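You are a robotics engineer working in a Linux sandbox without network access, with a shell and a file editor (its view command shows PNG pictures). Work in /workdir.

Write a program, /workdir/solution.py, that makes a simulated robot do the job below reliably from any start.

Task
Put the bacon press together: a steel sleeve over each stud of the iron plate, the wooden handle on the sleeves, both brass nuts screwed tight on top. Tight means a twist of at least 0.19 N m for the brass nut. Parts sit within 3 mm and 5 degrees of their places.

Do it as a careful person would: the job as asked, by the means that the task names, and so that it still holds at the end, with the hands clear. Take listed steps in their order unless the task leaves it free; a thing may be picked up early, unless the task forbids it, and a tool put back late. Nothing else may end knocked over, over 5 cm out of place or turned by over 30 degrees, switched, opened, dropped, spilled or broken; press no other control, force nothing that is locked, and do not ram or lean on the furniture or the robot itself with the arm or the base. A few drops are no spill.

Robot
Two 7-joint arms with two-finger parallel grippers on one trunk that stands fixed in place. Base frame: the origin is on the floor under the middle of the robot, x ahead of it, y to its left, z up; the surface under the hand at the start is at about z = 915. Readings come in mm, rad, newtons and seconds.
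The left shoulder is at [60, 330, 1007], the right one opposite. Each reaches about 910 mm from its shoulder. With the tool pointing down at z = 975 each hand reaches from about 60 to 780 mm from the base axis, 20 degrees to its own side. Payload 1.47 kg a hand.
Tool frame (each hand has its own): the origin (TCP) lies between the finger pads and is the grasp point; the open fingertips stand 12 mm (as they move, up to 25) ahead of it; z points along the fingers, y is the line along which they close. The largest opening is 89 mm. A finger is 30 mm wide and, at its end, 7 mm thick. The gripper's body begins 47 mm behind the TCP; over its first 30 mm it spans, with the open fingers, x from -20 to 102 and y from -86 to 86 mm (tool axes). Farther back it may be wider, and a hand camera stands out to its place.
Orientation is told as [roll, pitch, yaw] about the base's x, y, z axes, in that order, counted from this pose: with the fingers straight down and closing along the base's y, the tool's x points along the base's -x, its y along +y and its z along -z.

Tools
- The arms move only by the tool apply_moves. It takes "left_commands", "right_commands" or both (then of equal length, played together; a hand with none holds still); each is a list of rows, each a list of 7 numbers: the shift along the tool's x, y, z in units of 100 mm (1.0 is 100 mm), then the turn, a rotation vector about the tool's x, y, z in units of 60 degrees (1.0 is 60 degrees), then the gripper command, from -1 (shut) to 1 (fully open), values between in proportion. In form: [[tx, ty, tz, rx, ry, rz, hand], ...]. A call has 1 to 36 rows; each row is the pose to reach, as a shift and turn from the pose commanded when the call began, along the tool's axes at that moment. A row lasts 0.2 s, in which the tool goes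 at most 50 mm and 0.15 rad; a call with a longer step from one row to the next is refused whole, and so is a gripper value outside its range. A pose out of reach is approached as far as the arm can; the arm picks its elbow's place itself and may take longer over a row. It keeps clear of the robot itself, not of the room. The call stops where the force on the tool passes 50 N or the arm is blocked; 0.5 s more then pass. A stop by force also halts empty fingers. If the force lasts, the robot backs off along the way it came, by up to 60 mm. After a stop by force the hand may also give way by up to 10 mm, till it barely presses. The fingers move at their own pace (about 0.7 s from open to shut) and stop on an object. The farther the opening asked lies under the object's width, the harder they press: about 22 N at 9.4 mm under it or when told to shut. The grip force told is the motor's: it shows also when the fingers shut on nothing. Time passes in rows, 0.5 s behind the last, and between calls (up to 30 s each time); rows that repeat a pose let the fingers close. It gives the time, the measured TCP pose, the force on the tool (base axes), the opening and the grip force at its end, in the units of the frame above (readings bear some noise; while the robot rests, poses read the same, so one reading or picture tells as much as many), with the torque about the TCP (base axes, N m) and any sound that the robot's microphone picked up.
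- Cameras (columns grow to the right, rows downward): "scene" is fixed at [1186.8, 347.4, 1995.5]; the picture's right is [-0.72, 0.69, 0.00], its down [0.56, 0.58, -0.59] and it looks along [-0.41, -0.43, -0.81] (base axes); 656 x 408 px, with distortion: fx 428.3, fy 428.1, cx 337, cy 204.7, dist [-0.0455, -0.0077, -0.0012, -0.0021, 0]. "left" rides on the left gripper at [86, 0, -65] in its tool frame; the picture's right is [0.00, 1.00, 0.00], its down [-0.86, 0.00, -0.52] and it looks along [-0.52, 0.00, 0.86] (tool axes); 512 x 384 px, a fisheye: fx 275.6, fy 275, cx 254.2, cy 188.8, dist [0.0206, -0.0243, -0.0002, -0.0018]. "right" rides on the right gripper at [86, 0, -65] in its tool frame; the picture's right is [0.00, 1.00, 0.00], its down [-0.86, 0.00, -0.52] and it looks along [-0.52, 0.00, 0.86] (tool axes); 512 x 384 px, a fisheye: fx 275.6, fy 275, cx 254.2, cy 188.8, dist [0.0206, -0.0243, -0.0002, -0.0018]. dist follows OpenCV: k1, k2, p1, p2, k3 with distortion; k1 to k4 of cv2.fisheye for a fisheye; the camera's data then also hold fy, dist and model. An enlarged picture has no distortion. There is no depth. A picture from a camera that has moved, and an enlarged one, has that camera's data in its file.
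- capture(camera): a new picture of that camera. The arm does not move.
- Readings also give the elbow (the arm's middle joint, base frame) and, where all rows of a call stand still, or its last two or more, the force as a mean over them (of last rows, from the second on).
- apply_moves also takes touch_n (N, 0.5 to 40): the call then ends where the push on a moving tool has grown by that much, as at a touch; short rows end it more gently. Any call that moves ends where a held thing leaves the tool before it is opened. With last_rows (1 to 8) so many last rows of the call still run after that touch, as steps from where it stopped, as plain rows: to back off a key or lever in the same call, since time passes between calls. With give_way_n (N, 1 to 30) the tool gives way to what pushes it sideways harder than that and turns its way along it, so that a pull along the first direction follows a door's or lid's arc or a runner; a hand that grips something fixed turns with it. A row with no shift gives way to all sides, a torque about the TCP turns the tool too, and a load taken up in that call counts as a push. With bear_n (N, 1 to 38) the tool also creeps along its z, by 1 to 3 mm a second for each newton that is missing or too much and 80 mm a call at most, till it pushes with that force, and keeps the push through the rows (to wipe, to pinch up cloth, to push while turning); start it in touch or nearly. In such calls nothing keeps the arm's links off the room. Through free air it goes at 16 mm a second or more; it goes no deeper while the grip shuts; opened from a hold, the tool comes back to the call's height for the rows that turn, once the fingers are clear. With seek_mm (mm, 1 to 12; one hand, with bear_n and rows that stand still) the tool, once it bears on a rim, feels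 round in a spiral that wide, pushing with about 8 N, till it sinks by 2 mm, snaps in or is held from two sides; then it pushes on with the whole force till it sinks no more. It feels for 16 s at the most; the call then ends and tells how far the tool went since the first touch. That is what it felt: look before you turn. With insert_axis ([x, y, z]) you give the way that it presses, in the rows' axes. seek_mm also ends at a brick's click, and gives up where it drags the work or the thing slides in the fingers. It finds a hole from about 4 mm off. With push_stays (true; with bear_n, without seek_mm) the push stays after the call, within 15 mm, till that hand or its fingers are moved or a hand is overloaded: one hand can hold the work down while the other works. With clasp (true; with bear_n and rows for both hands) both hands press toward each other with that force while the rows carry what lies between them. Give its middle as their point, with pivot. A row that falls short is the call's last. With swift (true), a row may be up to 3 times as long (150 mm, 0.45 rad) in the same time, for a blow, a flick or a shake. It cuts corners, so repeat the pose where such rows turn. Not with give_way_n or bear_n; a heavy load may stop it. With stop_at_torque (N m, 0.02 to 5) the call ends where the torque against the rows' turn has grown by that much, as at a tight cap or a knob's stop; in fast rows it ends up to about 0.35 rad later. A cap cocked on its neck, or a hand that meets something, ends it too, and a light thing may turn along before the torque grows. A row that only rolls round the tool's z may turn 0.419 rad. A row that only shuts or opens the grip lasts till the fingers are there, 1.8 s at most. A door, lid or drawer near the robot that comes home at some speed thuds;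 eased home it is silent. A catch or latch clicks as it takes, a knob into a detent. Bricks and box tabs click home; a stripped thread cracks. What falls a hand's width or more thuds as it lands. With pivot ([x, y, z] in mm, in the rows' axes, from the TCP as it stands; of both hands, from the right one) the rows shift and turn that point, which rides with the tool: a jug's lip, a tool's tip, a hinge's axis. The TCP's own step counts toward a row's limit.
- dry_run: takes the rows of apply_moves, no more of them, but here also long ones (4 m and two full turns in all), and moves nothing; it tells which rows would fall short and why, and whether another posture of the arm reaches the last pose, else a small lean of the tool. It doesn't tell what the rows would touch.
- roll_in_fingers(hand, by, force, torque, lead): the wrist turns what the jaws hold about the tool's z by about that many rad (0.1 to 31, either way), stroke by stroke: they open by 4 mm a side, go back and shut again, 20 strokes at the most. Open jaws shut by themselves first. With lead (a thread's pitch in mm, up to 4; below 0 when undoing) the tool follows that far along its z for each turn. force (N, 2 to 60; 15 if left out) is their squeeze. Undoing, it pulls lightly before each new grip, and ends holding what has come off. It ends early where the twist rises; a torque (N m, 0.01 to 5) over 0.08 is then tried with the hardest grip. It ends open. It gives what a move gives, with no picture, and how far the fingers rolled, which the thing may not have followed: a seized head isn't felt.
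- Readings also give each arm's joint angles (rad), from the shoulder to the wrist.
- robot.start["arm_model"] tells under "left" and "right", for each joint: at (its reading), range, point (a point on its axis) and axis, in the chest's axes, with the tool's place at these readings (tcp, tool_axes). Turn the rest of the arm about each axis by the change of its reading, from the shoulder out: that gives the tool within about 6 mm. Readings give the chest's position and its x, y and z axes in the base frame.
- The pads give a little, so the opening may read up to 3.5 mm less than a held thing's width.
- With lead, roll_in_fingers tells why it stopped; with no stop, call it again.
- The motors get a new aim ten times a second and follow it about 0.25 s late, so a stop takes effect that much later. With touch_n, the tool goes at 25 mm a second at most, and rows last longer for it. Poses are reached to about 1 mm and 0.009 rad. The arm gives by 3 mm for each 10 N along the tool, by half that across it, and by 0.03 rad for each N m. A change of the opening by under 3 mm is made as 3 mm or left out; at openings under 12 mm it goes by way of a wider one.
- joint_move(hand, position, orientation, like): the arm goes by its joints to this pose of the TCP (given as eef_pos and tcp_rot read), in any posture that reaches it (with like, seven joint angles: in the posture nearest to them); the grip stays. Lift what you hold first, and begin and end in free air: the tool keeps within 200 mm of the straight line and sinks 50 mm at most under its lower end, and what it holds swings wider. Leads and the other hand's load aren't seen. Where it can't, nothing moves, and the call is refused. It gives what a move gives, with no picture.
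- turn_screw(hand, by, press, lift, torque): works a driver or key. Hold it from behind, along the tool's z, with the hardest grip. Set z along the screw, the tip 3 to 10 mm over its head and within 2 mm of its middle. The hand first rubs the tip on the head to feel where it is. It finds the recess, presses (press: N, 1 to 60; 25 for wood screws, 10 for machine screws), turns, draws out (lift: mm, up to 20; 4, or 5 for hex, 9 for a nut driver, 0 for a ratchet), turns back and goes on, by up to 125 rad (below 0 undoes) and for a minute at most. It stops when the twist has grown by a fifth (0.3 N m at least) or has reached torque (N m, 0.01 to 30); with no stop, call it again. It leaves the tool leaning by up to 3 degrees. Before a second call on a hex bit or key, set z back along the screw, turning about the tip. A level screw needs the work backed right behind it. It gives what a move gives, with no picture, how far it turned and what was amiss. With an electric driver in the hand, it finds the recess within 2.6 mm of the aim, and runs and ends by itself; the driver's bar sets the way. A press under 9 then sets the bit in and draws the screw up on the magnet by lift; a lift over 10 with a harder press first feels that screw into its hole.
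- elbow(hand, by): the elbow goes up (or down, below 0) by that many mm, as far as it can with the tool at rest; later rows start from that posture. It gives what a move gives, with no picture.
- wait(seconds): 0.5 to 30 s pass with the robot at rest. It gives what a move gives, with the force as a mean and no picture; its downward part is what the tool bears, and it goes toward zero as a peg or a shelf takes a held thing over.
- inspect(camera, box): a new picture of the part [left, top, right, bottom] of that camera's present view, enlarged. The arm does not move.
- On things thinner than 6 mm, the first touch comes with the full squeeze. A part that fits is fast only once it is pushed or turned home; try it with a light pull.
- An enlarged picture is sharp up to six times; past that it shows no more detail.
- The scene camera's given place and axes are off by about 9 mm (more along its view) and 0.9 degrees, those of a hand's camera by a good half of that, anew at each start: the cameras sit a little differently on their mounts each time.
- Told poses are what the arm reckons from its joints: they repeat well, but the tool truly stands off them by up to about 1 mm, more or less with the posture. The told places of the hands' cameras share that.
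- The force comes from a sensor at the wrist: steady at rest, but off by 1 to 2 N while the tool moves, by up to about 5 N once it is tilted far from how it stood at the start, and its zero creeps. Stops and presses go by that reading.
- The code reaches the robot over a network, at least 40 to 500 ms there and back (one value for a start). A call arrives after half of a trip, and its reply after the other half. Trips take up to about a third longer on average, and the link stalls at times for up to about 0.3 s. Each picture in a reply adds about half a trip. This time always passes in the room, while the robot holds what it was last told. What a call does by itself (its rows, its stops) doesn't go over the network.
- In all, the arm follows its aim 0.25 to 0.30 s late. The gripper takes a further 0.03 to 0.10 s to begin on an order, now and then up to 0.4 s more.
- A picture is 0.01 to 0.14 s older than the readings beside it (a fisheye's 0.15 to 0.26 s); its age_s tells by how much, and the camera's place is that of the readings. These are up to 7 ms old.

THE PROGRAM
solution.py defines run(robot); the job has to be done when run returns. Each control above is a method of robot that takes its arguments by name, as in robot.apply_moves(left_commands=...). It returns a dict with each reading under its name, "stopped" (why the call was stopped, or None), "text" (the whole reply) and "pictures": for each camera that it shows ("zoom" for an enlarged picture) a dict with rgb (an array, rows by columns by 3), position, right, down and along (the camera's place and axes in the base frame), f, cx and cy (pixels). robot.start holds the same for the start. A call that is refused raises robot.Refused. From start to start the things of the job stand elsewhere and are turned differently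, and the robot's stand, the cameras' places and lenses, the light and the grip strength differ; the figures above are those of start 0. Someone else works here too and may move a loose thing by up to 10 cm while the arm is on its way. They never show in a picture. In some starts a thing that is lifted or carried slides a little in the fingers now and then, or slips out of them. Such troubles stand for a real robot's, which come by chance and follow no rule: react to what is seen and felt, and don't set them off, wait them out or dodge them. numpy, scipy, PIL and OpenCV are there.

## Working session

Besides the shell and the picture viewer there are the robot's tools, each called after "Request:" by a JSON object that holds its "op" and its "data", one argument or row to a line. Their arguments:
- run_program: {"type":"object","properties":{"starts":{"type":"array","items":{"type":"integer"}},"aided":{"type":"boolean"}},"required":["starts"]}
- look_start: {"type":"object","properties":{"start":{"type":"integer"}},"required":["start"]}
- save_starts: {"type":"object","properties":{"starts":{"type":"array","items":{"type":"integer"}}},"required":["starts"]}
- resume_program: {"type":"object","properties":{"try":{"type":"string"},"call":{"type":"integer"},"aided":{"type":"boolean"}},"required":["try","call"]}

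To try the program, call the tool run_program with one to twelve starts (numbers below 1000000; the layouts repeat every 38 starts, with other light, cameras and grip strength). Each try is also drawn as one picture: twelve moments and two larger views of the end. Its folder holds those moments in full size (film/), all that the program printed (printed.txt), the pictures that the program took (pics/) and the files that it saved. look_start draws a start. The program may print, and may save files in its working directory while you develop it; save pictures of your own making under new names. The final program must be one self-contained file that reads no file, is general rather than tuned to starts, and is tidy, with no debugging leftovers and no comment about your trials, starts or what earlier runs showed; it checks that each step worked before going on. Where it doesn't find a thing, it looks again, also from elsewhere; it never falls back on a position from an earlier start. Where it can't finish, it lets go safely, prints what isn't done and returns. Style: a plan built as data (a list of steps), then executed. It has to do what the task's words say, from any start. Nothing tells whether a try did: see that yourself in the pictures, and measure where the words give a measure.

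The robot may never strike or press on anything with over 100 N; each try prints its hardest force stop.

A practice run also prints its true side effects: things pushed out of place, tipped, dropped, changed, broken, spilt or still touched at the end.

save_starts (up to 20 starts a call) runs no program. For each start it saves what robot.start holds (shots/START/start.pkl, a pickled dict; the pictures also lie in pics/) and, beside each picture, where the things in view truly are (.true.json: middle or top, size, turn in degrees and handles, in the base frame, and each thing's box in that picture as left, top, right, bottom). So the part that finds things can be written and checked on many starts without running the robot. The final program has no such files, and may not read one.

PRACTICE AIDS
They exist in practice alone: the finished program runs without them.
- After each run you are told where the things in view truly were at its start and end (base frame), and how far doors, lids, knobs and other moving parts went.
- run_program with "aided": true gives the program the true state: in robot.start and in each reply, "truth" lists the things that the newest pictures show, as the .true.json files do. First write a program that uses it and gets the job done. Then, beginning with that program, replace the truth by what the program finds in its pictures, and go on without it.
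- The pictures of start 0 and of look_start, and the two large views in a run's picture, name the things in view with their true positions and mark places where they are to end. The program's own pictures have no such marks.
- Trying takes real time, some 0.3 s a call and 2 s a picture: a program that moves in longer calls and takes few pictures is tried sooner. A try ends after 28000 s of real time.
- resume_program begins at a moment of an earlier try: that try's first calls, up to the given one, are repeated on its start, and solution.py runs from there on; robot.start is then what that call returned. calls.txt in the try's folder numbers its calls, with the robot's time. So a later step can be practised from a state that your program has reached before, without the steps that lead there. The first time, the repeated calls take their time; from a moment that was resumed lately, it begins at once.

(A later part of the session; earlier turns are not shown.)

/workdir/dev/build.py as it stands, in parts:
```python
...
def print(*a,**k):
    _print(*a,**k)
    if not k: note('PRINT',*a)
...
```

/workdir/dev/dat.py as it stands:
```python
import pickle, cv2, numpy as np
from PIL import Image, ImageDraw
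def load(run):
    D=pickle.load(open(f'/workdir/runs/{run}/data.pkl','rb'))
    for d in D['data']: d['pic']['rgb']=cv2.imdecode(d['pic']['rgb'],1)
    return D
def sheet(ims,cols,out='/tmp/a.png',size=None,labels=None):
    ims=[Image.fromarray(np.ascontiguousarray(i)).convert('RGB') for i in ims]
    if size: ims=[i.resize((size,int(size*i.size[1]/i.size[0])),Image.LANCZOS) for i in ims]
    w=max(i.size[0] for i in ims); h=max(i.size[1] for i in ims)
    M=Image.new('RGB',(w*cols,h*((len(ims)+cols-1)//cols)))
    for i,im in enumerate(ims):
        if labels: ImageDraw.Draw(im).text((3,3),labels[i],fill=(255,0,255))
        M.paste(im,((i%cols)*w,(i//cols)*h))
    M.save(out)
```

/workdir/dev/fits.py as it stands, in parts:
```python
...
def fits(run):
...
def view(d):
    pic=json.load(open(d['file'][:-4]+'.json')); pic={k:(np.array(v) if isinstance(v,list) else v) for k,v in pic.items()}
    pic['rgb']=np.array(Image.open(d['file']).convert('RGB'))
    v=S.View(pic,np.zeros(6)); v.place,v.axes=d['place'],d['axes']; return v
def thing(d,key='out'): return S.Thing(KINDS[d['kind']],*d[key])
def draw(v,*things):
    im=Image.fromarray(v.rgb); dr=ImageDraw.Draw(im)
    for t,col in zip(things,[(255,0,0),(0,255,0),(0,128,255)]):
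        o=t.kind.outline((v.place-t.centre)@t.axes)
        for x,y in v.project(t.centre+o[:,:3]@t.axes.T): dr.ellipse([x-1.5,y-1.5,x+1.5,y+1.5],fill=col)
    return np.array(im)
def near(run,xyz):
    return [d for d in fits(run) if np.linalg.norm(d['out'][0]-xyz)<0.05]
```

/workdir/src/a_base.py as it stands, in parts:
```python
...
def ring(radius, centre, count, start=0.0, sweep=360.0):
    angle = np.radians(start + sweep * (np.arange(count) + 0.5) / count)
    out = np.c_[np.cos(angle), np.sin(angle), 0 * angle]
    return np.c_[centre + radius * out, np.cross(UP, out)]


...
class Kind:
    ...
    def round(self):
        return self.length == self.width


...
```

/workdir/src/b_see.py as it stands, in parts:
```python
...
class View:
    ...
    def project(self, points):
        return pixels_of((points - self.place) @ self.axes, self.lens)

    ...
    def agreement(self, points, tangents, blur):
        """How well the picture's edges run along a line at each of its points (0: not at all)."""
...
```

```bash
cd /workdir && for s in 22 0 23 26 20; do echo "=========== $s"; grep "CHAOS\|PRINT\|choose\|hover\|set down\|TOUCHED\|SOUGHT\|confirm\|limit at\| stud \[\|seat depth" runs/026_start$s/log.txt | cut -c1-200 | sed 's/T \[.*J \[[^]]*\]//' | head -62; done
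```

```text
=========== 22
 352 choose sleeve cost 0.3 left [528.06 218.43 933.  ] hd -180 lean 0.0 -> [503.5  133.98 944.  ] 165
 366  hover [527.95 218.45 933.28] 2.09 1.51 ('TRUE', array([0.95, 1.45, 0.28]), 0, -102.0)
 387 CHAOS drop sleeve [ 527.65  217.88 1023.84] seat [503.5  133.98 944.  ]
 391 CHAOS now [('sleeve', [518.0, 200.0, 933.0], 0), ('sleeve', [342.0, 148.0, 933.0], 0)]
 391 PRINT put a sleeve over the first stud: chaos
 435 choose sleeve cost 0.4 left [342.18 149.79 933.  ] hd -225 lean 0.0 -> [502.8  134.28 944.  ] 145
 448  hover [341.78 150.3  932.63] 1.64 0.86 ('TRUE', array([-0.22,  2.3 , -0.37]), 0, -58.0)
 469 CHAOS drop sleeve [ 361.39  149.21 1023.89] seat [502.8  134.28 944.  ]
 474 CHAOS now [('sleeve', [518.0, 200.0, 933.0], 0), ('sleeve', [362.0, 148.0, 933.0], 0)]
 474 PRINT put a sleeve over the first stud: chaos
 519 choose sleeve cost 0.4 left [362.81 149.13 933.  ] hd -180 lean 0.0 -> [502.63 134.26 944.  ] -175
 532  hover [362.11 149.53 932.09] 1.75 1.05 ('TRUE', array([ 0.11,  1.53, -0.91]), 0, -86.0)
 556  stud [-0.05  1.82  0.  ] 2.05 1.59
 584  seat depth [-0.43 -0.18 -0.18]
 592  confirm [-0.3   0.32  0.  ] 1.32 0.57 ('TRUE', array([0.02, 2.18, 0.  ]), 0, -76.0)
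 592 choose sleeve cost 2.5 left [518.81 200.89 933.  ] hd 90 lean 0.0 -> [494.87  44.59 944.  ] 85
 604  hover [518.36 201.38 933.46] 1.8 1.11 ('TRUE', array([0.36, 1.38, 0.46]), 0, -126.0)
 627  stud [-0.22  2.65  0.  ] 2.09 1.52
 650  seat depth [-0.13 -0.01 -0.13]
 659  confirm [ 0.16 -0.11  0.  ] 1.31 0.48 ('TRUE', array([-0.34,  2.05,  0.  ]), 0, -109.0)
 659 choose handle cost 1.5 left [493.52 310.21 924.  ] hd 64 lean 0.0 -> [498.75  89.42 971.  ] 85
 669  hover [493.31 311.03 924.18] 2.21 1.86 ('TRUE', array([0.31, 2.03, 0.18]), 0, -116.0)
 692  stud [0.16 2.46 0.  ] 1.7 1.1
 694  stud [-0.29  2.32  0.  ] 1.97 1.43
 722  seat depth [ 0.32 -0.17  0.23]
 728  confirm [ 0.18 -0.03  0.  ] 1.44 0.6 ('TRUE', array([0.2 , 1.61, 0.  ]), 0, -96.0)
 729 choose nut cost 0.4 right [570.07 -35.46 922.5 ] hd -195 lean 0.0 -> [494.87  44.59 993.  ] -175
 749  hover [568.96 -37.19 922.22] 1.97 1.26 ('TRUE', array([-0.04, -1.19,  0.22]), 0, 167.0)
 766 CHAOS drop nut [ 497.19   22.17 1013.61] seat [494.87  44.59 993.  ]
 770 CHAOS now [('ss nut', [377.0, -295.0, 928.0], 90), ('ss nut', [492.0, -161.0, 922.0], 0)]
 770 PRINT put the first nut on: chaos
 991 choose nut cost 0.5 right [ 492.93 -161.05  922.5 ] hd -135 lean 0.0 -> [495.78  44.52 993.  ] -115
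1002  hover [ 491.77 -162.51  922.67] 2.39 2.01 ('TRUE', array([-0.23, -1.51,  0.67]), 0, -146.0)
1021 CHAOS drop nut [ 490.09  -96.13 1013.61] seat [495.78  44.52 993.  ]
1025 CHAOS now [('ss nut', [-122.0, 129.0, 13.0], 90), ('ss nut', [443.0, -23.0, 922.0], 180)]
1025 PRINT put the first nut on: chaos
1240 choose nut cost 40.3 right [440.55 -16.31 928.  ] hd -187 lean -28.0 -> [370.    0.  922.5] 180
1257  hover [443.1  -23.65 921.38] 1.12 0.2 ('TRUE', array([ 0.1 , -0.65, -0.62]), 180, -145.0)
1257 PRINT put the first nut on: the nut is no longer where it was
1501 choose nut cost 4.4 left [444.41 -18.5  922.5 ] hd 90 lean 0.0 -> [493.48  41.43 993.  ] 105
1516  hover [444.14 -20.91 918.37] 1.27 0.41 ('TRUE', array([ 1.14,  2.09, -3.63]), 180, -145.0)
1541  stud [0.93 4.97 0.  ] 1.97 1.38
1559  seat depth [-0.04 -0.03 -3.12]
1568  confirm [ 1.87 -3.48  0.  ] 0.21 -0.14 ('TRUE', array([ 2.2 , -2.05,  6.  ]), 180, -128.0)
1568 PRINT put the first nut on: the nut is not to be seen at its seat
1781 choose nut cost 19.0 left [493.11  46.74 993.  ] hd -96 lean -28.0 -> [400.  -30.  922.5] -150
1800  hover [494.79  51.14 990.64] 0.91 0.06 ('TRUE', array([0.79, 6.14, 3.64]), 180, -128.0)
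1800 PRINT put the first nut on: the nut is no longer where it was
2004 choose nut cost 39.2 left [493.16  46.62 993.  ] hd 86 lean -28.0 -> [400.  -30.  922.5] 120
2025  hover [497.85  74.58 983.84] 1.15 0.14 ('TRUE', array([ 3.85, 29.58, -3.16]), 180, -128.0)
2025 PRINT put the first nut on: the nut is no longer where it was
2035 PRINT Not done: put the first nut on; put the second nut on
=========== 0
 358 choose sleeve cost 0.3 right [ 611.85 -142.78  933.  ] hd -165 lean 0.0 -> [570.79 -41.13 944.  ] -155
 384  hover [ 610.89 -141.99  931.83] 2.04 1.42 ('TRUE', array([-0.11,  1.01, -1.17]), 0, -43.0)
 406 CHAOS drop sleeve [ 564.6   -70.78 1024.19] seat [570.79 -41.13 944.  ]
 410 CHAOS now [('sleeve', [563.0, -91.0, 930.0], 113), ('sleeve', [552.0, 309.0, 933.0], 0)]
 410 PRINT put a sleeve over the first stud: chaos
 763 choose sleeve cost 1.7 left [551.26 307.11 933.  ] hd -180 lean 10.0 -> [571.64 -41.69 944.  ] 145
 787  hover [552.44 307.37 933.61] 1.77 1.22 ('TRUE', array([ 0.44, -1.63,  0.61]), 0, -112.0)
 820 CHAOS drop sleeve [ 554.87   -6.21 1024.31] seat [571.64 -41.69 944.  ]
 824 CHAOS now [('sleeve', [563.0, -91.0, 930.0], 113), ('sleeve', [554.0, -4.0, 942.0], 0)]
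 824 PRINT put a sleeve over the second stud: chaos
 914 choose sleeve cost 0.2 right [555.15  -5.32 941.  ] hd -90 lean 0.0 -> [571.98 -41.71 944.  ] -95
 938  hover [554.15  -2.86 942.25] 1.92 1.31 ('TRUE', array([0.15, 1.14, 0.25]), 0, -156.0)
 959  stud [-0.74  3.29  0.  ] 2.4 1.99
 988  seat depth [ 0.04 -0.19 -1.01]
 995  confirm [0.22 0.62 0.  ] 1.52 0.68 ('TRUE', array([-0.48,  1.07,  0.  ]), 0, -163.0)
 995 choose handle cost 0.6 left [430.01 186.45 924.  ] hd -235 lean 0.0 -> [560.24   1.73 971.  ] 105
1013  hover [430.27 186.92 922.97] 2.15 1.79 ('TRUE', array([ 0.27, -1.08, -1.03]), 0, -55.0)
1029 CHAOS drop handle [ 510.77   31.65 1013.84] seat [560.24   1.73 971.  ]
1034 CHAOS now [('handle', [505.0, 35.0, 933.0], 0)]
1034 PRINT put the handle on the sleeves: chaos
1112 choose handle cost 25.5 left [505.64  33.45 932.  ] hd -254 lean 0.0 -> [560.99   2.12 971.  ] 105
1124  hover [504.95  34.21 931.74] 1.87 1.47 ('TRUE', array([-0.05, -0.79, -1.26]), 0, -74.0)
1130 PRINT put the handle on the sleeves: the fingers met something on their way to the handle
1219 choose handle cost 31.5 left [505.41  33.27 932.  ] hd -254 lean 0.0 -> [560.28   1.22 971.  ] 105
1231  hover [505.02  34.08 931.74] 1.83 1.41 ('TRUE', array([ 0.02, -0.92, -1.26]), 0, -74.0)
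1236 PRINT put the handle on the sleeves: the fingers met something on their way to the handle
1315 choose handle cost 37.5 left [505.23  33.59 932.  ] hd -253 lean 0.0 -> [560.32   2.6  971.  ] 105
1329  hover [505.02  34.1  931.71] 1.87 1.45 ('TRUE', array([ 0.02, -0.9 , -1.29]), 0, -74.0)
1336 PRINT put the handle on the sleeves: the fingers met something on their way to the handle
1434 choose handle cost 43.5 left [504.97  33.47 932.  ] hd -254 lean 0.0 -> [560.43   2.61 971.  ] 105
1449  hover [504.98  33.86 931.49] 1.88 1.44 ('TRUE', array([-0.02, -1.14, -1.51]), 0, -74.0)
1455 PRINT put the handle on the sleeves: the fingers met something on their way to the handle
1548 choose handle cost 49.5 left [503.26  34.77 932.  ] hd -253 lean 0.0 -> [558.46   3.33 971.  ] 104
1563  hover [504.92  34.25 931.35] 1.85 1.43 ('TRUE', array([-0.08, -0.75, -1.65]), 0, -74.0)
1570 PRINT put the handle on the sleeves: the fingers met something on their way to the handle
1586 PRINT Not done: put the handle on the sleeves; put the first nut on; put the second nut on
=========== 23
 296 choose sleeve cost 0.6 left [461.37  66.49 933.  ] hd -195 lean 0.0 -> [613.1   48.62 944.  ] 172
 310  hover [460.16  66.62 933.97] 1.63 1.1 ('TRUE', array([-1.84, -1.38,  0.97]), 0, 30.0)
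 334 CHAOS drop sleeve [ 583.65   52.92 1023.68] seat [613.1   48.62 944.  ]
 338 CHAOS now [('sleeve', [586.0, 54.0, 942.0], 0), ('sleeve', [513.0, -140.0, 933.0], 0)]
 338 PRINT put a sleeve over the first stud: chaos
 433 choose sleeve cost 1.1 right [ 514.15 -141.71  933.  ] hd -150 lean 0.0 -> [617.43 -41.94 944.  ] -148
 456  hover [ 513.58 -139.34  932.89] 1.88 1.2 ('TRUE', array([ 0.58,  0.66, -0.11]), 0, -41.0)
 480  stud [-1.92  3.79  0.  ] 2.19 1.77
 507  seat depth [ 0.41  0.54 -0.17]
 517  confirm [-0.16  0.36  0.  ] 1.4 0.62 ('TRUE', array([-0.17,  0.63,  0.  ]), 0, -38.0)
 517 choose sleeve cost 2.9 left [587.66  52.48 941.  ] hd -195 lean 10.0 -> [614.48  48.01 944.  ] 172
 540  hover [586.11  52.54 947.84] 1.48 0.65 ('TRUE', array([ 0.11, -1.46,  5.84]), 0, 38.0)
 554 PRINT put a sleeve over the second stud: the sleeve slipped out of the left hand
 645 choose sleeve cost 1.9 left [583.57  49.25 941.  ] hd -180 lean 10.0 -> [613.73  48.74 944.  ] 172
 662  hover [580.61  49.5  942.21] 1.47 0.84 ('TRUE', array([-1.39, -1.5 ,  0.21]), 0, 57.0)
 682 CHAOS drop sleeve [ 579.25   49.62 1024.4 ] seat [613.73  48.74 944.  ]
 686 CHAOS now [('sleeve', [582.0, 50.0, 942.0], 0), ('sleeve', [616.0, -38.0, 944.0], 0)]
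 686 PRINT put a sleeve over the second stud: chaos
 779 choose sleeve cost 1.7 left [583.91  48.97 941.  ] hd -180 lean 10.0 -> [614.54  48.86 944.  ] 172
 794  hover [580.46  49.02 942.15] 1.49 0.84 ('TRUE', array([-1.54, -0.98,  0.15]), 0, 87.0)
 814  stud [-3.67  1.67  0.  ] 2.01 1.52
 848  seat depth [-0.03 -0.04 -0.98]
 858  confirm [0.71 0.5  0.  ] 1.25 0.58 ('TRUE', array([-1.39, -1.02,  0.  ]), 0, 69.0)
 858 choose handle cost 1.9 left [488.38 206.92 924.  ] hd 74 lean 10.0 -> [615.99   3.88 971.  ] 92
 871  hover [487.94 206.76 923.92] 2.16 1.84 ('TRUE', array([-1.06, -1.24, -0.08]), 0, -106.0)
 894 CHAOS drop handle [ 561.64   68.57 1013.69] seat [615.99   3.88 971.  ]
 899 CHAOS now [('handle', [563.0, 68.0, 933.0], 0)]
 899 PRINT put the handle on the sleeves: chaos
 977 choose handle cost 6.2 left [564.49  65.86 932.  ] hd -268 lean 30.0 -> [615.32   3.79 971.  ] 92
 987  hover [562.52  66.65 932.97] 1.68 1.13 ('TRUE', array([-0.48, -1.35, -0.03]), 0, -88.0)
1001 PRINT put the handle on the sleeves: the handle slipped out of the left hand
1240 PRINT put the handle on the sleeves: no handle is in sight and within reach
1488 PRINT put the handle on the sleeves: no handle is in sight and within reach
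1745 PRINT put the handle on the sleeves: no handle is in sight and within reach
1988 PRINT put the handle on the sleeves: no handle is in sight and within reach
2000 PRINT Not done: put the handle on the sleeves; put the first nut on; put the second nut on
=========== 26
 305 choose sleeve cost 0.4 right [408.45  85.44 933.  ] hd -150 lean 0.0 -> [506.11 -52.07 944.  ] -169
 330  hover [411.29  85.51 933.81] 1.79 1.15 ('TRUE', array([2.29, 0.51, 0.81]), 0, 120.0)
 351 CHAOS drop sleeve [ 457.07   -3.9  1024.5 ] seat [506.11 -52.07 944.  ]
 357 CHAOS now [('sleeve', [442.0, 76.0, 923.0], 90), ('sleeve', [495.0, 215.0, 933.0], 0)]
 357 PRINT put a sleeve over the first stud: chaos
 474 choose sleeve cost 0.7 left [494.07 215.36 933.  ] hd -225 lean 0.0 -> [506.04 -51.1  944.  ] 111
 487  hover [493.57 215.69 932.84] 1.69 1.09 ('TRUE', array([-1.43,  0.69, -0.16]), 0, 71.0)
 512 CHAOS drop sleeve [ 497.18    5.71 1024.21] seat [506.04 -51.1  944.  ]
 516 CHAOS now [('sleeve', [442.0, 76.0, 923.0], 90), ('sleeve', [498.0, 4.0, 933.0], 0)]
 516 PRINT put a sleeve over the first stud: chaos
 649 choose sleeve cost 4.3 left [500.05   4.35 933.  ] hd -255 lean 0.0 -> [506.32 -51.09 944.  ] 111
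 666  hover [497.53   4.78 934.07] 1.4 0.88 ('TRUE', array([-0.47,  0.78,  1.07]), 0, 26.0)
 685  stud [-1.36  2.35  0.  ] 1.94 1.5
 712  seat depth [ 0.13 -0.33  0.24]
 719  confirm [-0.26  0.69  0.  ] 1.16 0.54 ('TRUE', array([-1.13,  0.46,  0.  ]), 0, 33.0)
 720 choose sleeve cost 39.9 left [443.69  76.25 924.  ] hd -118 lean -28.0 -> [400. -60. 933.] -150
 738  hover [440.73  77.46 923.84] 1.25 0.54 ('TRUE', array([-1.27,  1.46,  0.84]), 90, 152.0)
 743 PRINT put a sleeve over the second stud: the fingers met something on their way to the sleeve
 838 choose sleeve cost 15.4 left [396.78 145.18 924.  ] hd -84 lean -28.0 -> [400. -60. 933.] -150
 859  hover [396.57 145.42 923.35] 1.71 1.07 ('TRUE', array([-1.43,  0.42,  0.35]), 90, -173.0)
 900  set down [ 0.12 -0.71  3.12]
 990 choose sleeve cost 0.3 right [401.63 -60.48 933.  ] hd -135 lean 0.0 -> [ 507.66 -141.53  944.  ] -149
1013  hover [404.35 -59.63 933.12] 1.97 1.25 ('TRUE', array([2.35, 0.37, 0.12]), 178, -172.0)
1035  stud [1.25 1.83 0.  ] 2.28 1.77
1064  seat depth [ 0.05  0.22 -0.24]
1072  confirm [0.24 0.06 0.  ] 1.22 0.38 ('TRUE', array([ 1.26, -0.44,  0.  ]), 180, 173.0)
1072 choose handle cost 0.6 left [478.49  88.93 924.  ] hd -264 lean 0.0 -> [507.08 -96.54 971.  ] 91
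1088  hover [478.71  90.32 923.72] 2.03 1.67 ('TRUE', array([-0.29,  1.32, -0.28]), 0, -84.0)
1102 PRINT put the handle on the sleeves: the handle slipped out of the left hand
1171 choose handle cost 0.5 left [466.2   88.04 924.  ] hd -257 lean 0.0 -> [506.32 -96.56 971.  ] 91
1183  hover [466.2   89.28 922.61] 2.04 1.71 ('TRUE', array([-0.8 ,  1.28, -1.39]), 0, -77.0)
1205 CHAOS drop handle [ 466.24  -50.76 1014.91] seat [506.32 -96.56 971.  ]
1209 CHAOS now [('handle', [464.0, -52.0, 933.0], 0)]
1209 PRINT put the handle on the sleeves: chaos
1285 choose handle cost 25.5 left [463.63 -53.06 932.  ] hd -268 lean 0.0 -> [506.65 -96.31 971.  ] 91
1296  hover [462.59 -51.72 930.92] 1.94 1.44 ('TRUE', array([-1.41,  0.28, -2.08]), 0, -88.0)
1300 PRINT put the handle on the sleeves: the fingers met something on their way to the handle
1383 choose handle cost 31.5 left [463.92 -53.37 932.  ] hd -268 lean 0.0 -> [506.85 -96.62 971.  ] 91
1399  hover [462.78 -50.83 931.09] 1.93 1.44 ('TRUE', array([-1.22,  1.17, -1.91]), 0, -88.0)
1406 PRINT put the handle on the sleeves: the fingers met something on their way to the handle
1497 choose handle cost 37.5 left [463.76 -53.18 932.  ] hd -268 lean 0.0 -> [506.81 -96.9  971.  ] 91
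1512  hover [463.21 -51.38 933.1 ] 1.92 1.41 ('TRUE', array([-0.79,  0.62,  0.1 ]), 0, -88.0)
1518 PRINT put the handle on the sleeves: the fingers met something on their way to the handle
1610 choose handle cost 43.5 left [463.69 -53.12 932.  ] hd -269 lean 0.0 -> [507.09 -97.37 971.  ] 91
1626  hover [463.41 -51.38 932.97] 1.98 1.43 ('TRUE', array([-0.59,  0.62, -0.03]), 0, -88.0)
1634 PRINT put the handle on the sleeves: the fingers met something on their way to the handle
1650 PRINT Not done: put the handle on the sleeves; put the first nut on; put the second nut on
=========== 20
 391 choose sleeve cost 1.1 left [621.24  95.79 933.  ] hd -225 lean 10.0 -> [609.67  -5.76 944.  ] 128
 403  hover [625.77 102.3  933.81] 1.65 1.01 ('TRUE', array([0.77, 1.3 , 0.81]), 0, 113.0)
 422 CHAOS drop sleeve [ 625.2   101.5  1023.94] seat [609.67  -5.76 944.  ]
 427 CHAOS now [('sleeve', [625.0, 100.0, 933.0], 0), ('sleeve', [657.0, 169.0, 933.0], 0)]
 427 PRINT put a sleeve over the first stud: chaos
 600 choose sleeve cost 1.1 left [621.08  94.89 933.  ] hd -225 lean 10.0 -> [608.64  -5.25 944.  ] 128
 614  hover [626.45 101.26 935.75] 1.61 0.99 ('TRUE', array([1.45, 1.26, 2.75]), 0, 100.0)
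 636  stud [-1.4   1.73  0.  ] 2.24 1.92
 658  seat depth [-0.49 -0.09 -0.16]
 668  confirm [0.44 0.08 0.  ] 1.38 0.71 ('TRUE', array([0.2 , 1.37, 0.  ]), 0, 94.0)
 668 choose sleeve cost 2.4 left [657.26 170.43 933.  ] hd -210 lean 20.0 -> [606.11 -95.22 944.  ] 128
 681  hover [658.42 169.72 939.52] 1.88 1.25 ('TRUE', array([1.42, 0.72, 6.52]), 0, -157.0)
 711  stud [-3.56  1.18  0.  ] 2.06 1.64
 741  seat depth [ 0.04 -0.37  0.2 ]
 748  confirm [0.53 0.08 0.  ] 1.35 0.56 ('TRUE', array([0.19, 1.59, 0.  ]), 0, -177.0)
 748 choose handle cost 2.3 left [528.77 157.31 924.  ] hd -252 lean 20.0 -> [607.37 -50.23 971.  ] 88
 759  hover [528.52 156.67 924.43] 2.2 1.81 ('TRUE', array([0.52, 1.67, 0.43]), 0, -72.0)
 779 CHAOS drop handle [ 552.09   64.06 1014.96] seat [607.37 -50.23 971.  ]
 784 CHAOS now [('handle', [545.0, 58.0, 931.0], 6)]
 784 PRINT put the handle on the sleeves: chaos
 889 choose handle cost 0.7 right [529.12  68.8  953.18] hd -56 lean 0.0 -> [608.8  -50.69 971.  ] -91
 909  hover [539.99  62.72 941.67] 1.25 0.54 ('TRUE', array([-5.01,  4.72, 10.67]), 6, -59.0)
 930  stud [-4.58 -0.5   0.  ] 1.74 1.19
 932  stud [-2.84 -0.72  0.  ] 1.74 1.17
 952  TOUCHED [-0.75  0.49  3.98]
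 990  SOUGHT [1.05 1.69 3.38]
 998  stud [ -8.72 -10.27   0.  ] 0.58 -0.04
 998 PRINT put the handle on the sleeves: the stud is not where it was
1018  set down [ 0.43 -0.26 -6.29]
1121 choose handle cost 6.6 left [534.11  60.85 924.  ] hd -240 lean 30.0 -> [612.71 -29.65 971.  ] 86
1133  hover [530.33  62.53 929.72] 1.63 1.18 ('TRUE', array([0.33, 0.53, 0.72]), 7, -62.0)
1157  stud [-3.46 -5.94  0.  ] 0.5 -0.06
1157 PRINT put the handle on the sleeves: the stud is not where it was
1180  set down [ 0.15 -0.3   1.19]
1291 choose handle cost 26.3 right [539.96  56.06 924.  ] hd -58 lean 0.0 -> [612.62 -28.54 971.  ] -93
1313  hover [533.36  57.49 933.9 ] 1.55 0.9 ('TRUE', array([-1.64,  0.49,  3.9 ]), 7, -60.0)
1339  stud [-2.92 -1.52  0.  ] 1.65 1.03
1341  stud [-1.91 -1.53  0.  ] 1.78 1.22
1359  TOUCHED [ 0.34 -0.04  4.41]
1381  SOUGHT [ -0.86   3.06 -26.09]
1385  seat depth [-0.86  3.06  3.91]
1396  stud [-0.08 -0.03  0.  ] 1.6 0.92
1398  stud [ 0.03 -0.04  0.  ] 1.7 1.17
1431  seat depth [ 0.03  0.16 -0.74]
1439  confirm [0.36 1.03 0.  ] 1.4 0.63 ('TRUE', array([ 0.68, -0.88,  0.  ]), 0, -93.0)
1439 choose nut cost 0.5 right [ 539.09 -244.85  922.5 ] hd -150 lean 0.0 -> [610.04 -73.47 993.  ] -133
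1451  hover [ 540.36 -243.31  923.49] 2.43 1.97 ('TRUE', array([-0.64, -0.31,  1.49]), 0, 107.0)
1471 CHAOS drop nut [ 559.05 -190.67 1014.1 ] seat [610.04 -73.47 993.  ]
1476 CHAOS now [('ss nut', [699.0, -170.0, 922.0], 0), ('ss nut', [560.0, -189.0, 922.0], 0)]
1476 PRINT put the first nut on: chaos
1605 choose nut cost 0.3 right [ 562.92 -189.68  922.5 ] hd -165 lean 0.0 -> [610.2 -73.9 993. ] -154
1635  hover [ 559.27 -189.46  922.13] 2.22 1.57 ('TRUE', array([-0.73, -0.46,  0.13]), 0, 92.0)
1655 CHAOS drop nut [ 575.32 -134.   1012.94] seat [610.2 -73.9 993. ]
1660 CHAOS now [('ss nut', [699.0, -170.0, 922.0], 0), ('ss nut', [475.0, -288.0, 922.0], 0)]
1660 PRINT put the first nut on: chaos
1776 choose nut cost 0.7 right [ 474.02 -289.89  922.5 ] hd -195 lean 0.0 -> [609.6  -73.77 993.  ] -173
1801  hover [ 474.12 -288.55  921.96] 2.07 1.18 ('TRUE', array([-0.88, -0.55, -0.04]), 0, 78.0)
1830  stud [-3.84 -1.71  0.  ] 1.57 0.98
1844  seat depth [ 0.27 -0.12  0.3 ]
1851  confirm [-0.14 -0.03  0.  ] 2.39 1.82 ('TRUE', array([-1.22, -1.75,  0.  ]), 0, 101.0)
1851 choose nut cost 1.4 right [ 703.14 -169.44  922.5 ] hd -150 lean 10.0 -> [614.58  16.09 993.  ] -133
1864  hover [ 698.32 -170.3   922.1 ] 2.05 1.73 ('TRUE', array([-0.68, -0.3 ,  0.1 ]), 0, -24.0)
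```

```bash
cd /workdir && sed -n '/CHAOS drop sleeve \[ 564.6/,/choose/p' runs/026_start0/log.txt | grep "found\|survey" | cut -c1-330; python - <<'E'
import sys; sys.path.insert(0,'dev')
from fits import *
ims=[]
for xyz in ([443.1,-23.65,921.38],[444.14,-20.91,918.37],[494.79,51.14,990.64]):
    d=near('026_start22',xyz)[0]; ims.append(draw(view(d),thing(d)))
F=fits('026_start22')
d=[d for d in F if d['by']=='mount'][-1]; ims.append(draw(view(d),thing(d)))
d=near('026_start22',[491.77,-162.51,922.67])[0]; ims.append(draw(view(d),thing(d)))
F=[d for d in fits('026_start0') if d['by']=='fit_as' and d['kind']=='sleeve' and d['out'][2]>0.8 and abs(d['out'][1][2,2])>0.7 and np.hypot(*(d['out'][0][:2]-[549,46]))<15]
for d in F[:1]: print(d['out'],d['file']); ims.append(draw(view(d),thing(d)))
F=[d for d in fits('026_start0') if d['by']=='fit_as' and d['kind']=='sleeve' and np.hypot(*(d['out'][0][:2]-[563,-91]))<20]
best={}
for d in F:
    if d['n'] not in best or d['out'][3]>best[d['n']]['out'][3]: best[d['n']]=d
for d in list(best.values())[:2]: print(d['out'],d['file']); ims.append(draw(view(d),thing(d)))
sheet(ims)
E
```

```text
 437   found handle [430.29 186.44 923.26] 1.96 1.49 True ('TRUE', array([ 0.29, -1.56, -0.74]), 0, -55.0)
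 447   found sleeve [546.84 305.1  938.56] 1.69 1.02 True ('TRUE', array([-5.16, -3.9 ,  5.56]), 0, -112.0)
 450   found sleeve [419.79  -4.54 914.18] 0.81 0.05 False ('TRUE', array([-143.21,   86.46,  -15.82]), 113, 51.0)
 453   found sleeve [568.92 -97.28 920.44] 0.66 0.2 False ('TRUE', array([ 5.92, -6.28, -9.56]), 113, 51.0)
 457   found sleeve [566.34 -94.26 923.44] 0.7 0.15 False ('TRUE', array([ 3.34, -3.26, -6.56]), 113, 51.0)
 460   found sleeve [635.66 -66.67 930.31] 0.93 0.0 False ('TRUE', array([72.66, 24.33,  0.31]), 113, 51.0)
 464   found sleeve [548.25  23.56 928.36] 0.36 -0.03 False ('TRUE', array([-14.75, 114.56,  -1.64]), 113, 51.0)
 467   found sleeve [568.14 -60.13 939.28] 0.67 0.1 False ('TRUE', array([ 5.14, 30.87,  9.28]), 113, 51.0)
 493   found nut [423.05   3.11 917.96] 2.03 1.29 True ('TRUE', array([ 1.05,  2.11, -4.04]), 0, -161.0)
 504   found sleeve [501.04  57.6  924.93] 0.47 0.05 False ('TRUE', array([-61.96, 148.6 ,  -5.07]), 113, 51.0)
 509   found sleeve [490.29  43.34 936.97] 0.56 0.02 False ('TRUE', array([-72.71, 134.34,   6.97]), 113, 51.0)
 512   found sleeve [612.53 -54.08 926.42] 0.85 0.05 False ('TRUE', array([49.53, 36.92, -3.58]), 113, 51.0)
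 516   found sleeve [570.27  42.58 934.32] 0.42 -0.03 False ('TRUE', array([  7.27, 133.58,   4.32]), 113, 51.0)
 521   found sleeve [582.29 -50.56 950.56] 0.64 -0.13 False ('TRUE', array([19.29, 40.44, 20.56]), 113, 51.0)
 551   found nut [ 558.15 -214.14  919.89] 2.12 1.45 True ('TRUE', array([ 1.15, -4.14, -2.11]), 0, 96.0)
 564   found sleeve [ 569.33 -109.52  918.82] 0.69 -0.03 False ('TRUE', array([  6.33, -18.52, -11.18]), 113, 51.0)
 567   found sleeve [515.96  26.01 919.49] 0.53 -0.03 False ('TRUE', array([-47.04, 117.01, -10.51]), 113, 51.0)
 571   found sleeve [597.56 -55.38 934.26] 0.68 0.06 False ('TRUE', array([34.56, 35.62,  4.26]), 113, 51.0)
 574   found sleeve [505.73  70.39 927.42] 0.59 0.08 False ('TRUE', array([-57.27, 161.39,  -2.58]), 113, 51.0)
 578   found sleeve [ 554.29 -125.23  894.89] 0.57 -0.01 False ('TRUE', array([ -8.71, -34.23, -35.11]), 113, 51.0)
 582   found sleeve [540.21  32.17 922.98] 0.56 -0.06 False ('TRUE', array([-22.79, 123.17,  -7.02]), 113, 51.0)
 585   found sleeve [563.32 -57.75 923.15] 0.6 -0.05 False ('TRUE', array([ 0.32, 33.25, -6.85]), 113, 51.0)
 624   found sleeve [564.36 -89.07 922.08] 1.22 0.41 False ('TRUE', array([ 1.36,  1.93, -7.92]), 113, 51.0)
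 628   found sleeve [ 571.05 -302.76  894.88] 0.36 0.08 False ('TRUE', array([   8.05, -211.76,  -35.12]), 113, 51.0)
 631   found sleeve [ 563.11 -291.05  916.31] 0.37 0.07 False ('TRUE', array([   0.11, -200.05,  -13.69]), 113, 51.0)
 634   found sleeve [595.91 -72.44 952.18] 0.62 -0.03 False ('TRUE', array([32.91, 18.56, 22.18]), 113, 51.0)
 638   found sleeve [ 749.59 -371.44  955.7 ] 0.43 -0.05 False ('TRUE', array([ 186.59, -280.44,   25.7 ]), 113, 51.0)
 641   found sleeve [536.46  67.62 934.14] 0.87 -0.02 False ('TRUE', array([-26.54, 158.62,   4.14]), 113, 51.0)
 644   found sleeve [571.74 -11.   896.51] 0.54 -0.02 False ('TRUE', array([  8.74,  80.  , -33.49]), 113, 51.0)
 683   found sleeve [543.94 -82.53 910.04] 0.56 0.1 False ('TRUE', array([-19.06,   8.47, -19.96]), 113, 51.0)
 687   found sleeve [284.17 131.71 930.37] 0.47 0.08 False ('TRUE', array([-267.83, -177.29,   -2.63]), 0, -112.0)
 690   found sleeve [156.71 170.33 907.9 ] 0.59 -0.02 False ('TRUE', array([-395.29, -138.67,  -25.1 ]), 0, -112.0)
 694   found sleeve [273.53 140.53 918.39] 0.48 0.03 False ('TRUE', array([-278.47, -168.47,  -14.61]), 0, -112.0)
 698   found sleeve [302.93 210.1  928.97] 0.9 -0.05 False ('TRUE', array([-249.07,  -98.9 ,   -4.03]), 0, -112.0)
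 701   found sleeve [306.35 204.85 932.45] 0.88 -0.04 False ('TRUE', array([-245.65, -104.15,   -0.55]), 0, -112.0)
 705   found sleeve [539.06  68.37 924.08] 0.45 0.0 False ('TRUE', array([-23.94, 159.37,  -5.92]), 113, 51.0)
 709   found sleeve [582.69 -38.89 915.7 ] 0.38 0.02 False ('TRUE', array([ 19.69,  52.11, -14.3 ]), 113, 51.0)
 743   found sleeve [ 246.7  -175.52  931.43] 0.47 0.1 False ('TRUE', array([-316.3 ,  -84.52,    1.43]), 113, 51.0)
 747   found sleeve [574.71  80.42 918.04] 1.09 0.02 False ('TRUE', array([ 11.71, 171.42, -11.96]), 113, 51.0)
 750   found sleeve [593.06 -36.87 935.44] 0.74 -0.02 False ('TRUE', array([30.06, 54.13,  5.44]), 113, 51.0)
 754   found sleeve [ 316.64 -193.64  938.19] 0.62 -0.15 False ('TRUE', array([-246.36, -102.64,    8.19]), 113, 51.0)
 757   found sleeve [501.49  61.08 954.47] 1.05 -0.01 False ('TRUE', array([-61.51, 152.08,  24.47]), 113, 51.0)
 760   found sleeve [499.81  60.75 940.53] 1.03 -0.06 False ('TRUE', array([-63.19, 151.75,  10.53]), 113, 51.0)
 763   found sleeve [543.53  53.6  951.22] 0.9 -0.14 True ('TRUE', array([-19.47, 144.6 ,  21.22]), 113, 51.0)
 763 survey [('plate', array([560.3 ,   1.85, 919.  ]), 2.16, True), ('handle', array([430.  , 186.45, 924.  ]), 1.96, True), ('sleeve', array([551.26, 307.11, 933.  ]), 1.69, True), ('nut', array([421.44,   0.45, 922.5 ]), 2.03, True), ('nut', array([ 557.51, -210.97,  922.5 ]), 2.12, True)] filled [('sleeve', 0)]
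(array([543.53,  53.6 , 951.22]), array([[-0.25, -0.97,  0.  ],
       [ 0.97, -0.25,  0.  ],
       [ 0.  ,  0.  ,  1.  ]]), 0.8960952090132441, -0.14437132461771768) /workdir/runs/026_start0/pics/231_zoom.png
(array([574.92, -75.57, 951.04]), array([[-0.  ,  0.2 , -0.98],
       [-0.  , -0.98, -0.2 ],
       [-1.  ,  0.  ,  0.  ]]), 0.41543080433153795, -0.07885085672104519) /workdir/runs/026_start0/pics/050_zoom.png
(array([564.41, -81.59, 961.31]), array([[1., 0., 0.],
       [0., 1., 0.],
       [0., 0., 1.]]), 0.466646620883179, -0.10147500501146976) /workdir/runs/026_start0/pics/051_zoom.pngTraceback (most recent call last):
  File "<stdin>", line 16, in <module>
TypeError: sheet() missing 1 required positional argument: 'cols'
```

View /tmp/a.png

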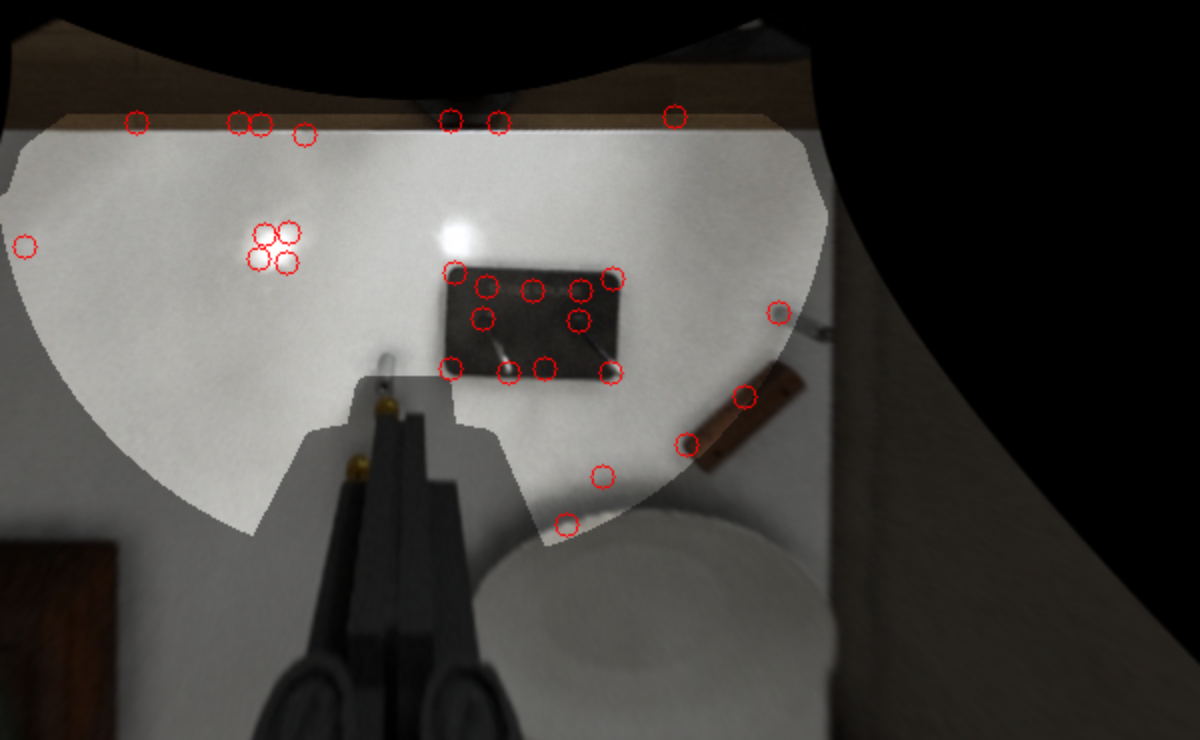

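```bash
cd /workdir && grep -n "def sheet" -A12 dev/dat.py; python - <<'E'
import sys; sys.path.insert(0,'dev')
from fits import *
ims=[]
for xyz in ([443.1,-23.65,921.38],[444.14,-20.91,918.37],[494.79,51.14,990.64]):
    d=near('026_start22',xyz)[0]; ims.append(draw(view(d),thing(d)))
F=fits('026_start22')
d=[d for d in F if d['by']=='mount'][-1]; ims.append(draw(view(d),thing(d)))
d=near('026_start22',[491.77,-162.51,922.67])[0]; ims.append(draw(view(d),thing(d)))
for xyz in ([543.53,53.6,951.22],[564.36,-89.07,922.08],[568.92,-97.28,920.44]):
    d=near('026_start0',xyz)[0]; ims.append(draw(view(d),thing(d)))
sheet(ims,4)
E
```

```text
7:def sheet(ims,cols,out='/tmp/a.png',size=None,labels=None):
8-    ims=[Image.fromarray(np.ascontiguousarray(i)).convert('RGB') for i in ims]
9-    if size: ims=[i.resize((size,int(size*i.size[1]/i.size[0])),Image.LANCZOS) for i in ims]
10-    w=max(i.size[0] for i in ims); h=max(i.size[1] for i in ims)
11-    M=Image.new('RGB',(w*cols,h*((len(ims)+cols-1)//cols)))
12-    for i,im in enumerate(ims):
13-        if labels: ImageDraw.Draw(im).text((3,3),labels[i],fill=(255,0,255))
14-        M.paste(im,((i%cols)*w,(i//cols)*h))
15-    M.save(out)
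```

View /tmp/a.png

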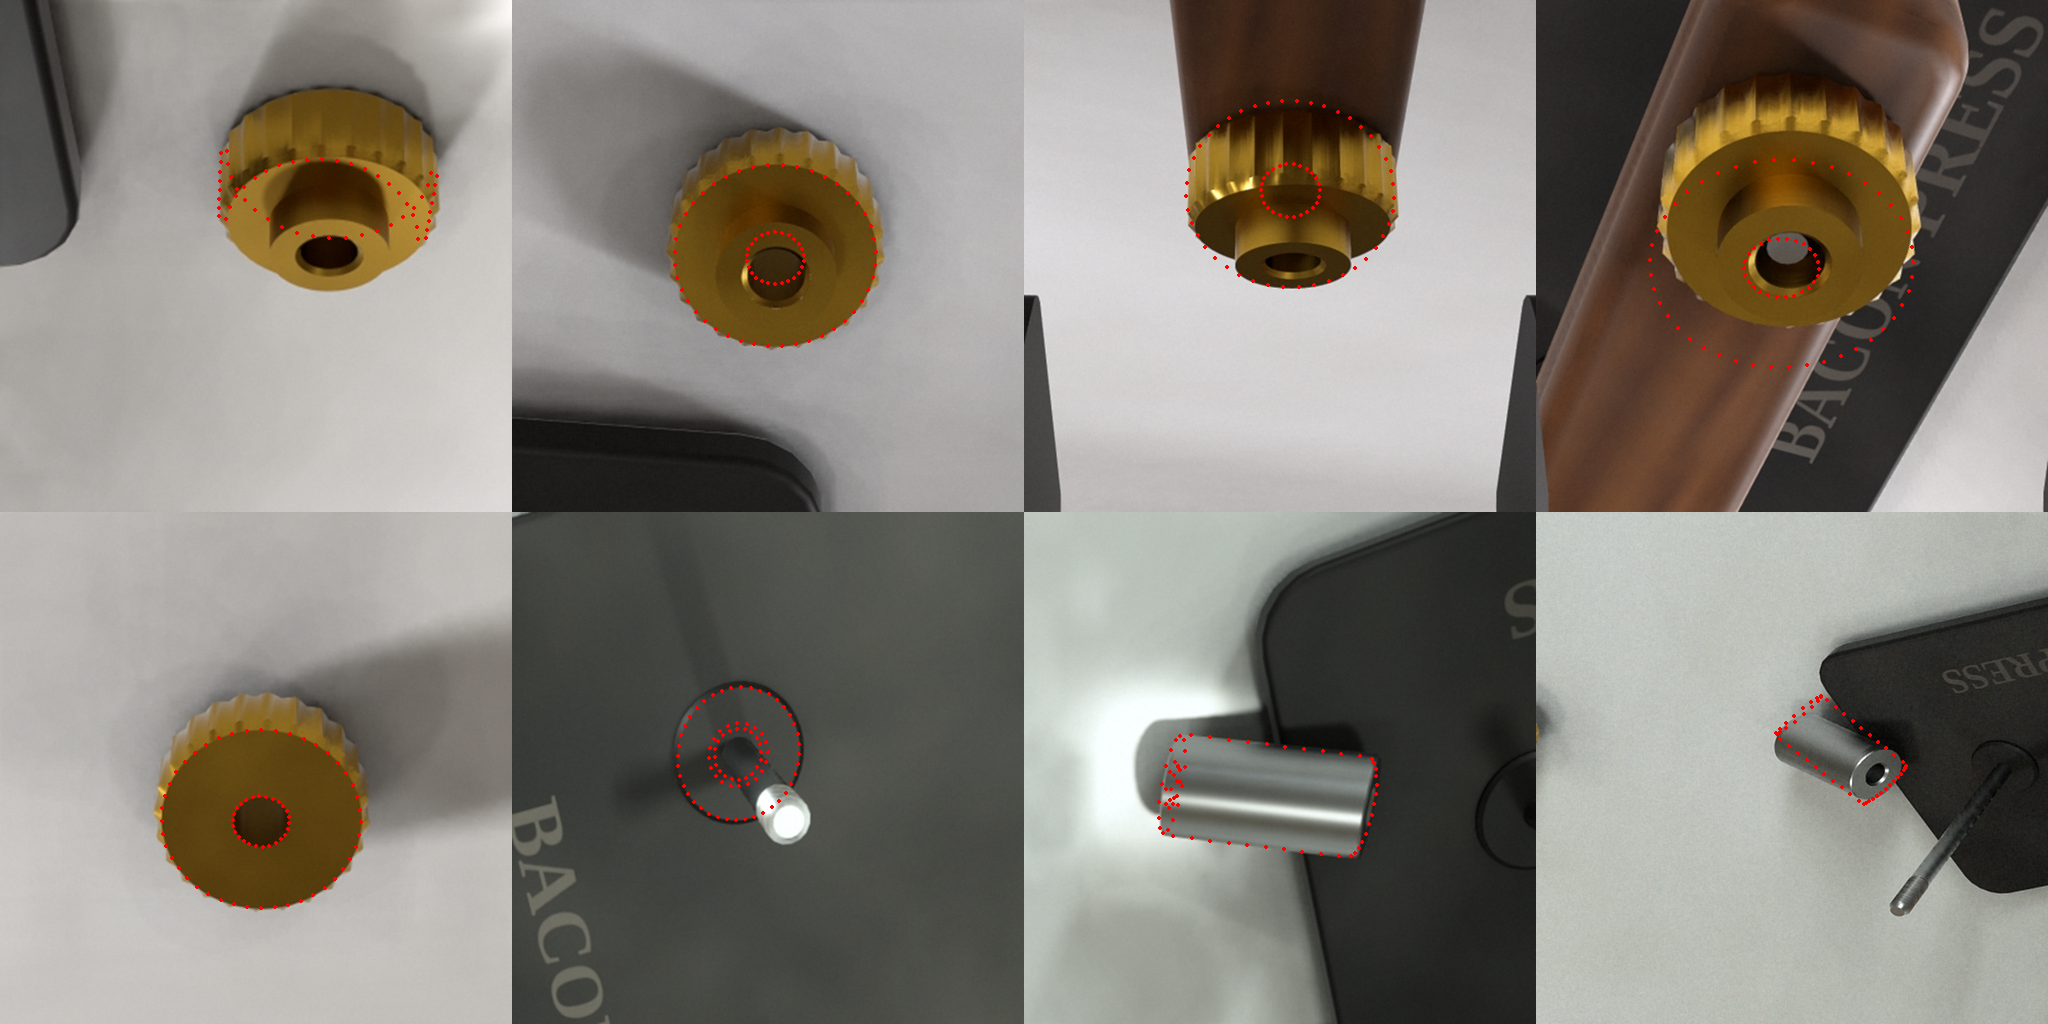

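```bash
cd /workdir && cat > dev/t26.py <<'E'
import sys; sys.path.insert(0,'/workdir/dev')
from fits import *
from scipy.optimize import minimize
D=[near('026_start22',xyz)[0] for xyz in ([443.1,-23.65,921.38],[444.14,-20.91,918.37],[494.79,51.14,990.64])]+[[d for d in fits('026_start22') if d['by']=='mount'][-1]]
V=[view(d) for d in D]
C=[np.array([443,-23.6,922.5]),np.array([443.5,-21,922.5]),np.array([494,46,987.5]),np.array([495,46,987.5])]
def rings(p):
    return [(p[0],7.5),(p[1],7.5),(p[2],7.5-p[3]),(11.93,p[4])]
def sc(v,c,p,blur):
    o=np.vstack([S.ring(r,S.UP*z,40) for r,z in rings(p)])
    return v.agreement((c+o[:,:3])[None],o[None,:,3:],blur).mean()
p=np.array([7,4.2,3.3,0.7,2.0])
for blur in(6,3,1.5):
    for i,v in enumerate(V):
        C[i][:2]=minimize(lambda x:-sc(v,np.r_[x,C[i][2]],p,blur),C[i][:2],method='Nelder-Mead',options=dict(initial_simplex=C[i][:2]+np.array([[0,0],[1,0],[0,1]]))).x
    p=minimize(lambda p:-sum(sc(v,c,p,blur) for v,c in zip(V,C)),p,method='Nelder-Mead',options=dict(initial_simplex=p+np.vstack([0*p,np.eye(5)*.3]))).x
    print(p,[round(sc(v,c,p,blur),2) for v,c in zip(V,C)])
ims=[]
for v,c in zip(V,C):
    im=Image.fromarray(v.rgb); dr=ImageDraw.Draw(im)
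    for r,z in rings(p):
        for x,y in v.project(c+S.ring(r,S.UP*z,40)[:,:3]): dr.ellipse([x-1,y-1,x+1,y+1],fill=(255,0,0))
    for x,y in v.project(c+S.ring(12.9,S.UP*-6.7,40)[:,:3]): dr.ellipse([x-1,y-1,x+1,y+1],fill=(0,0,255))
    ims.append(np.array(im))
sheet(ims,4)
E
python dev/t26.py
```

```text
[6.82 3.81 3.56 0.74 2.32] [1.9, 1.25, 1.57, 0.9]
[6.94 4.18 3.46 0.69 2.43] [2.11, 1.31, 1.94, 1.1]
[7.   4.11 3.32 0.61 2.48] [2.21, 1.54, 2.08, 1.38]
```

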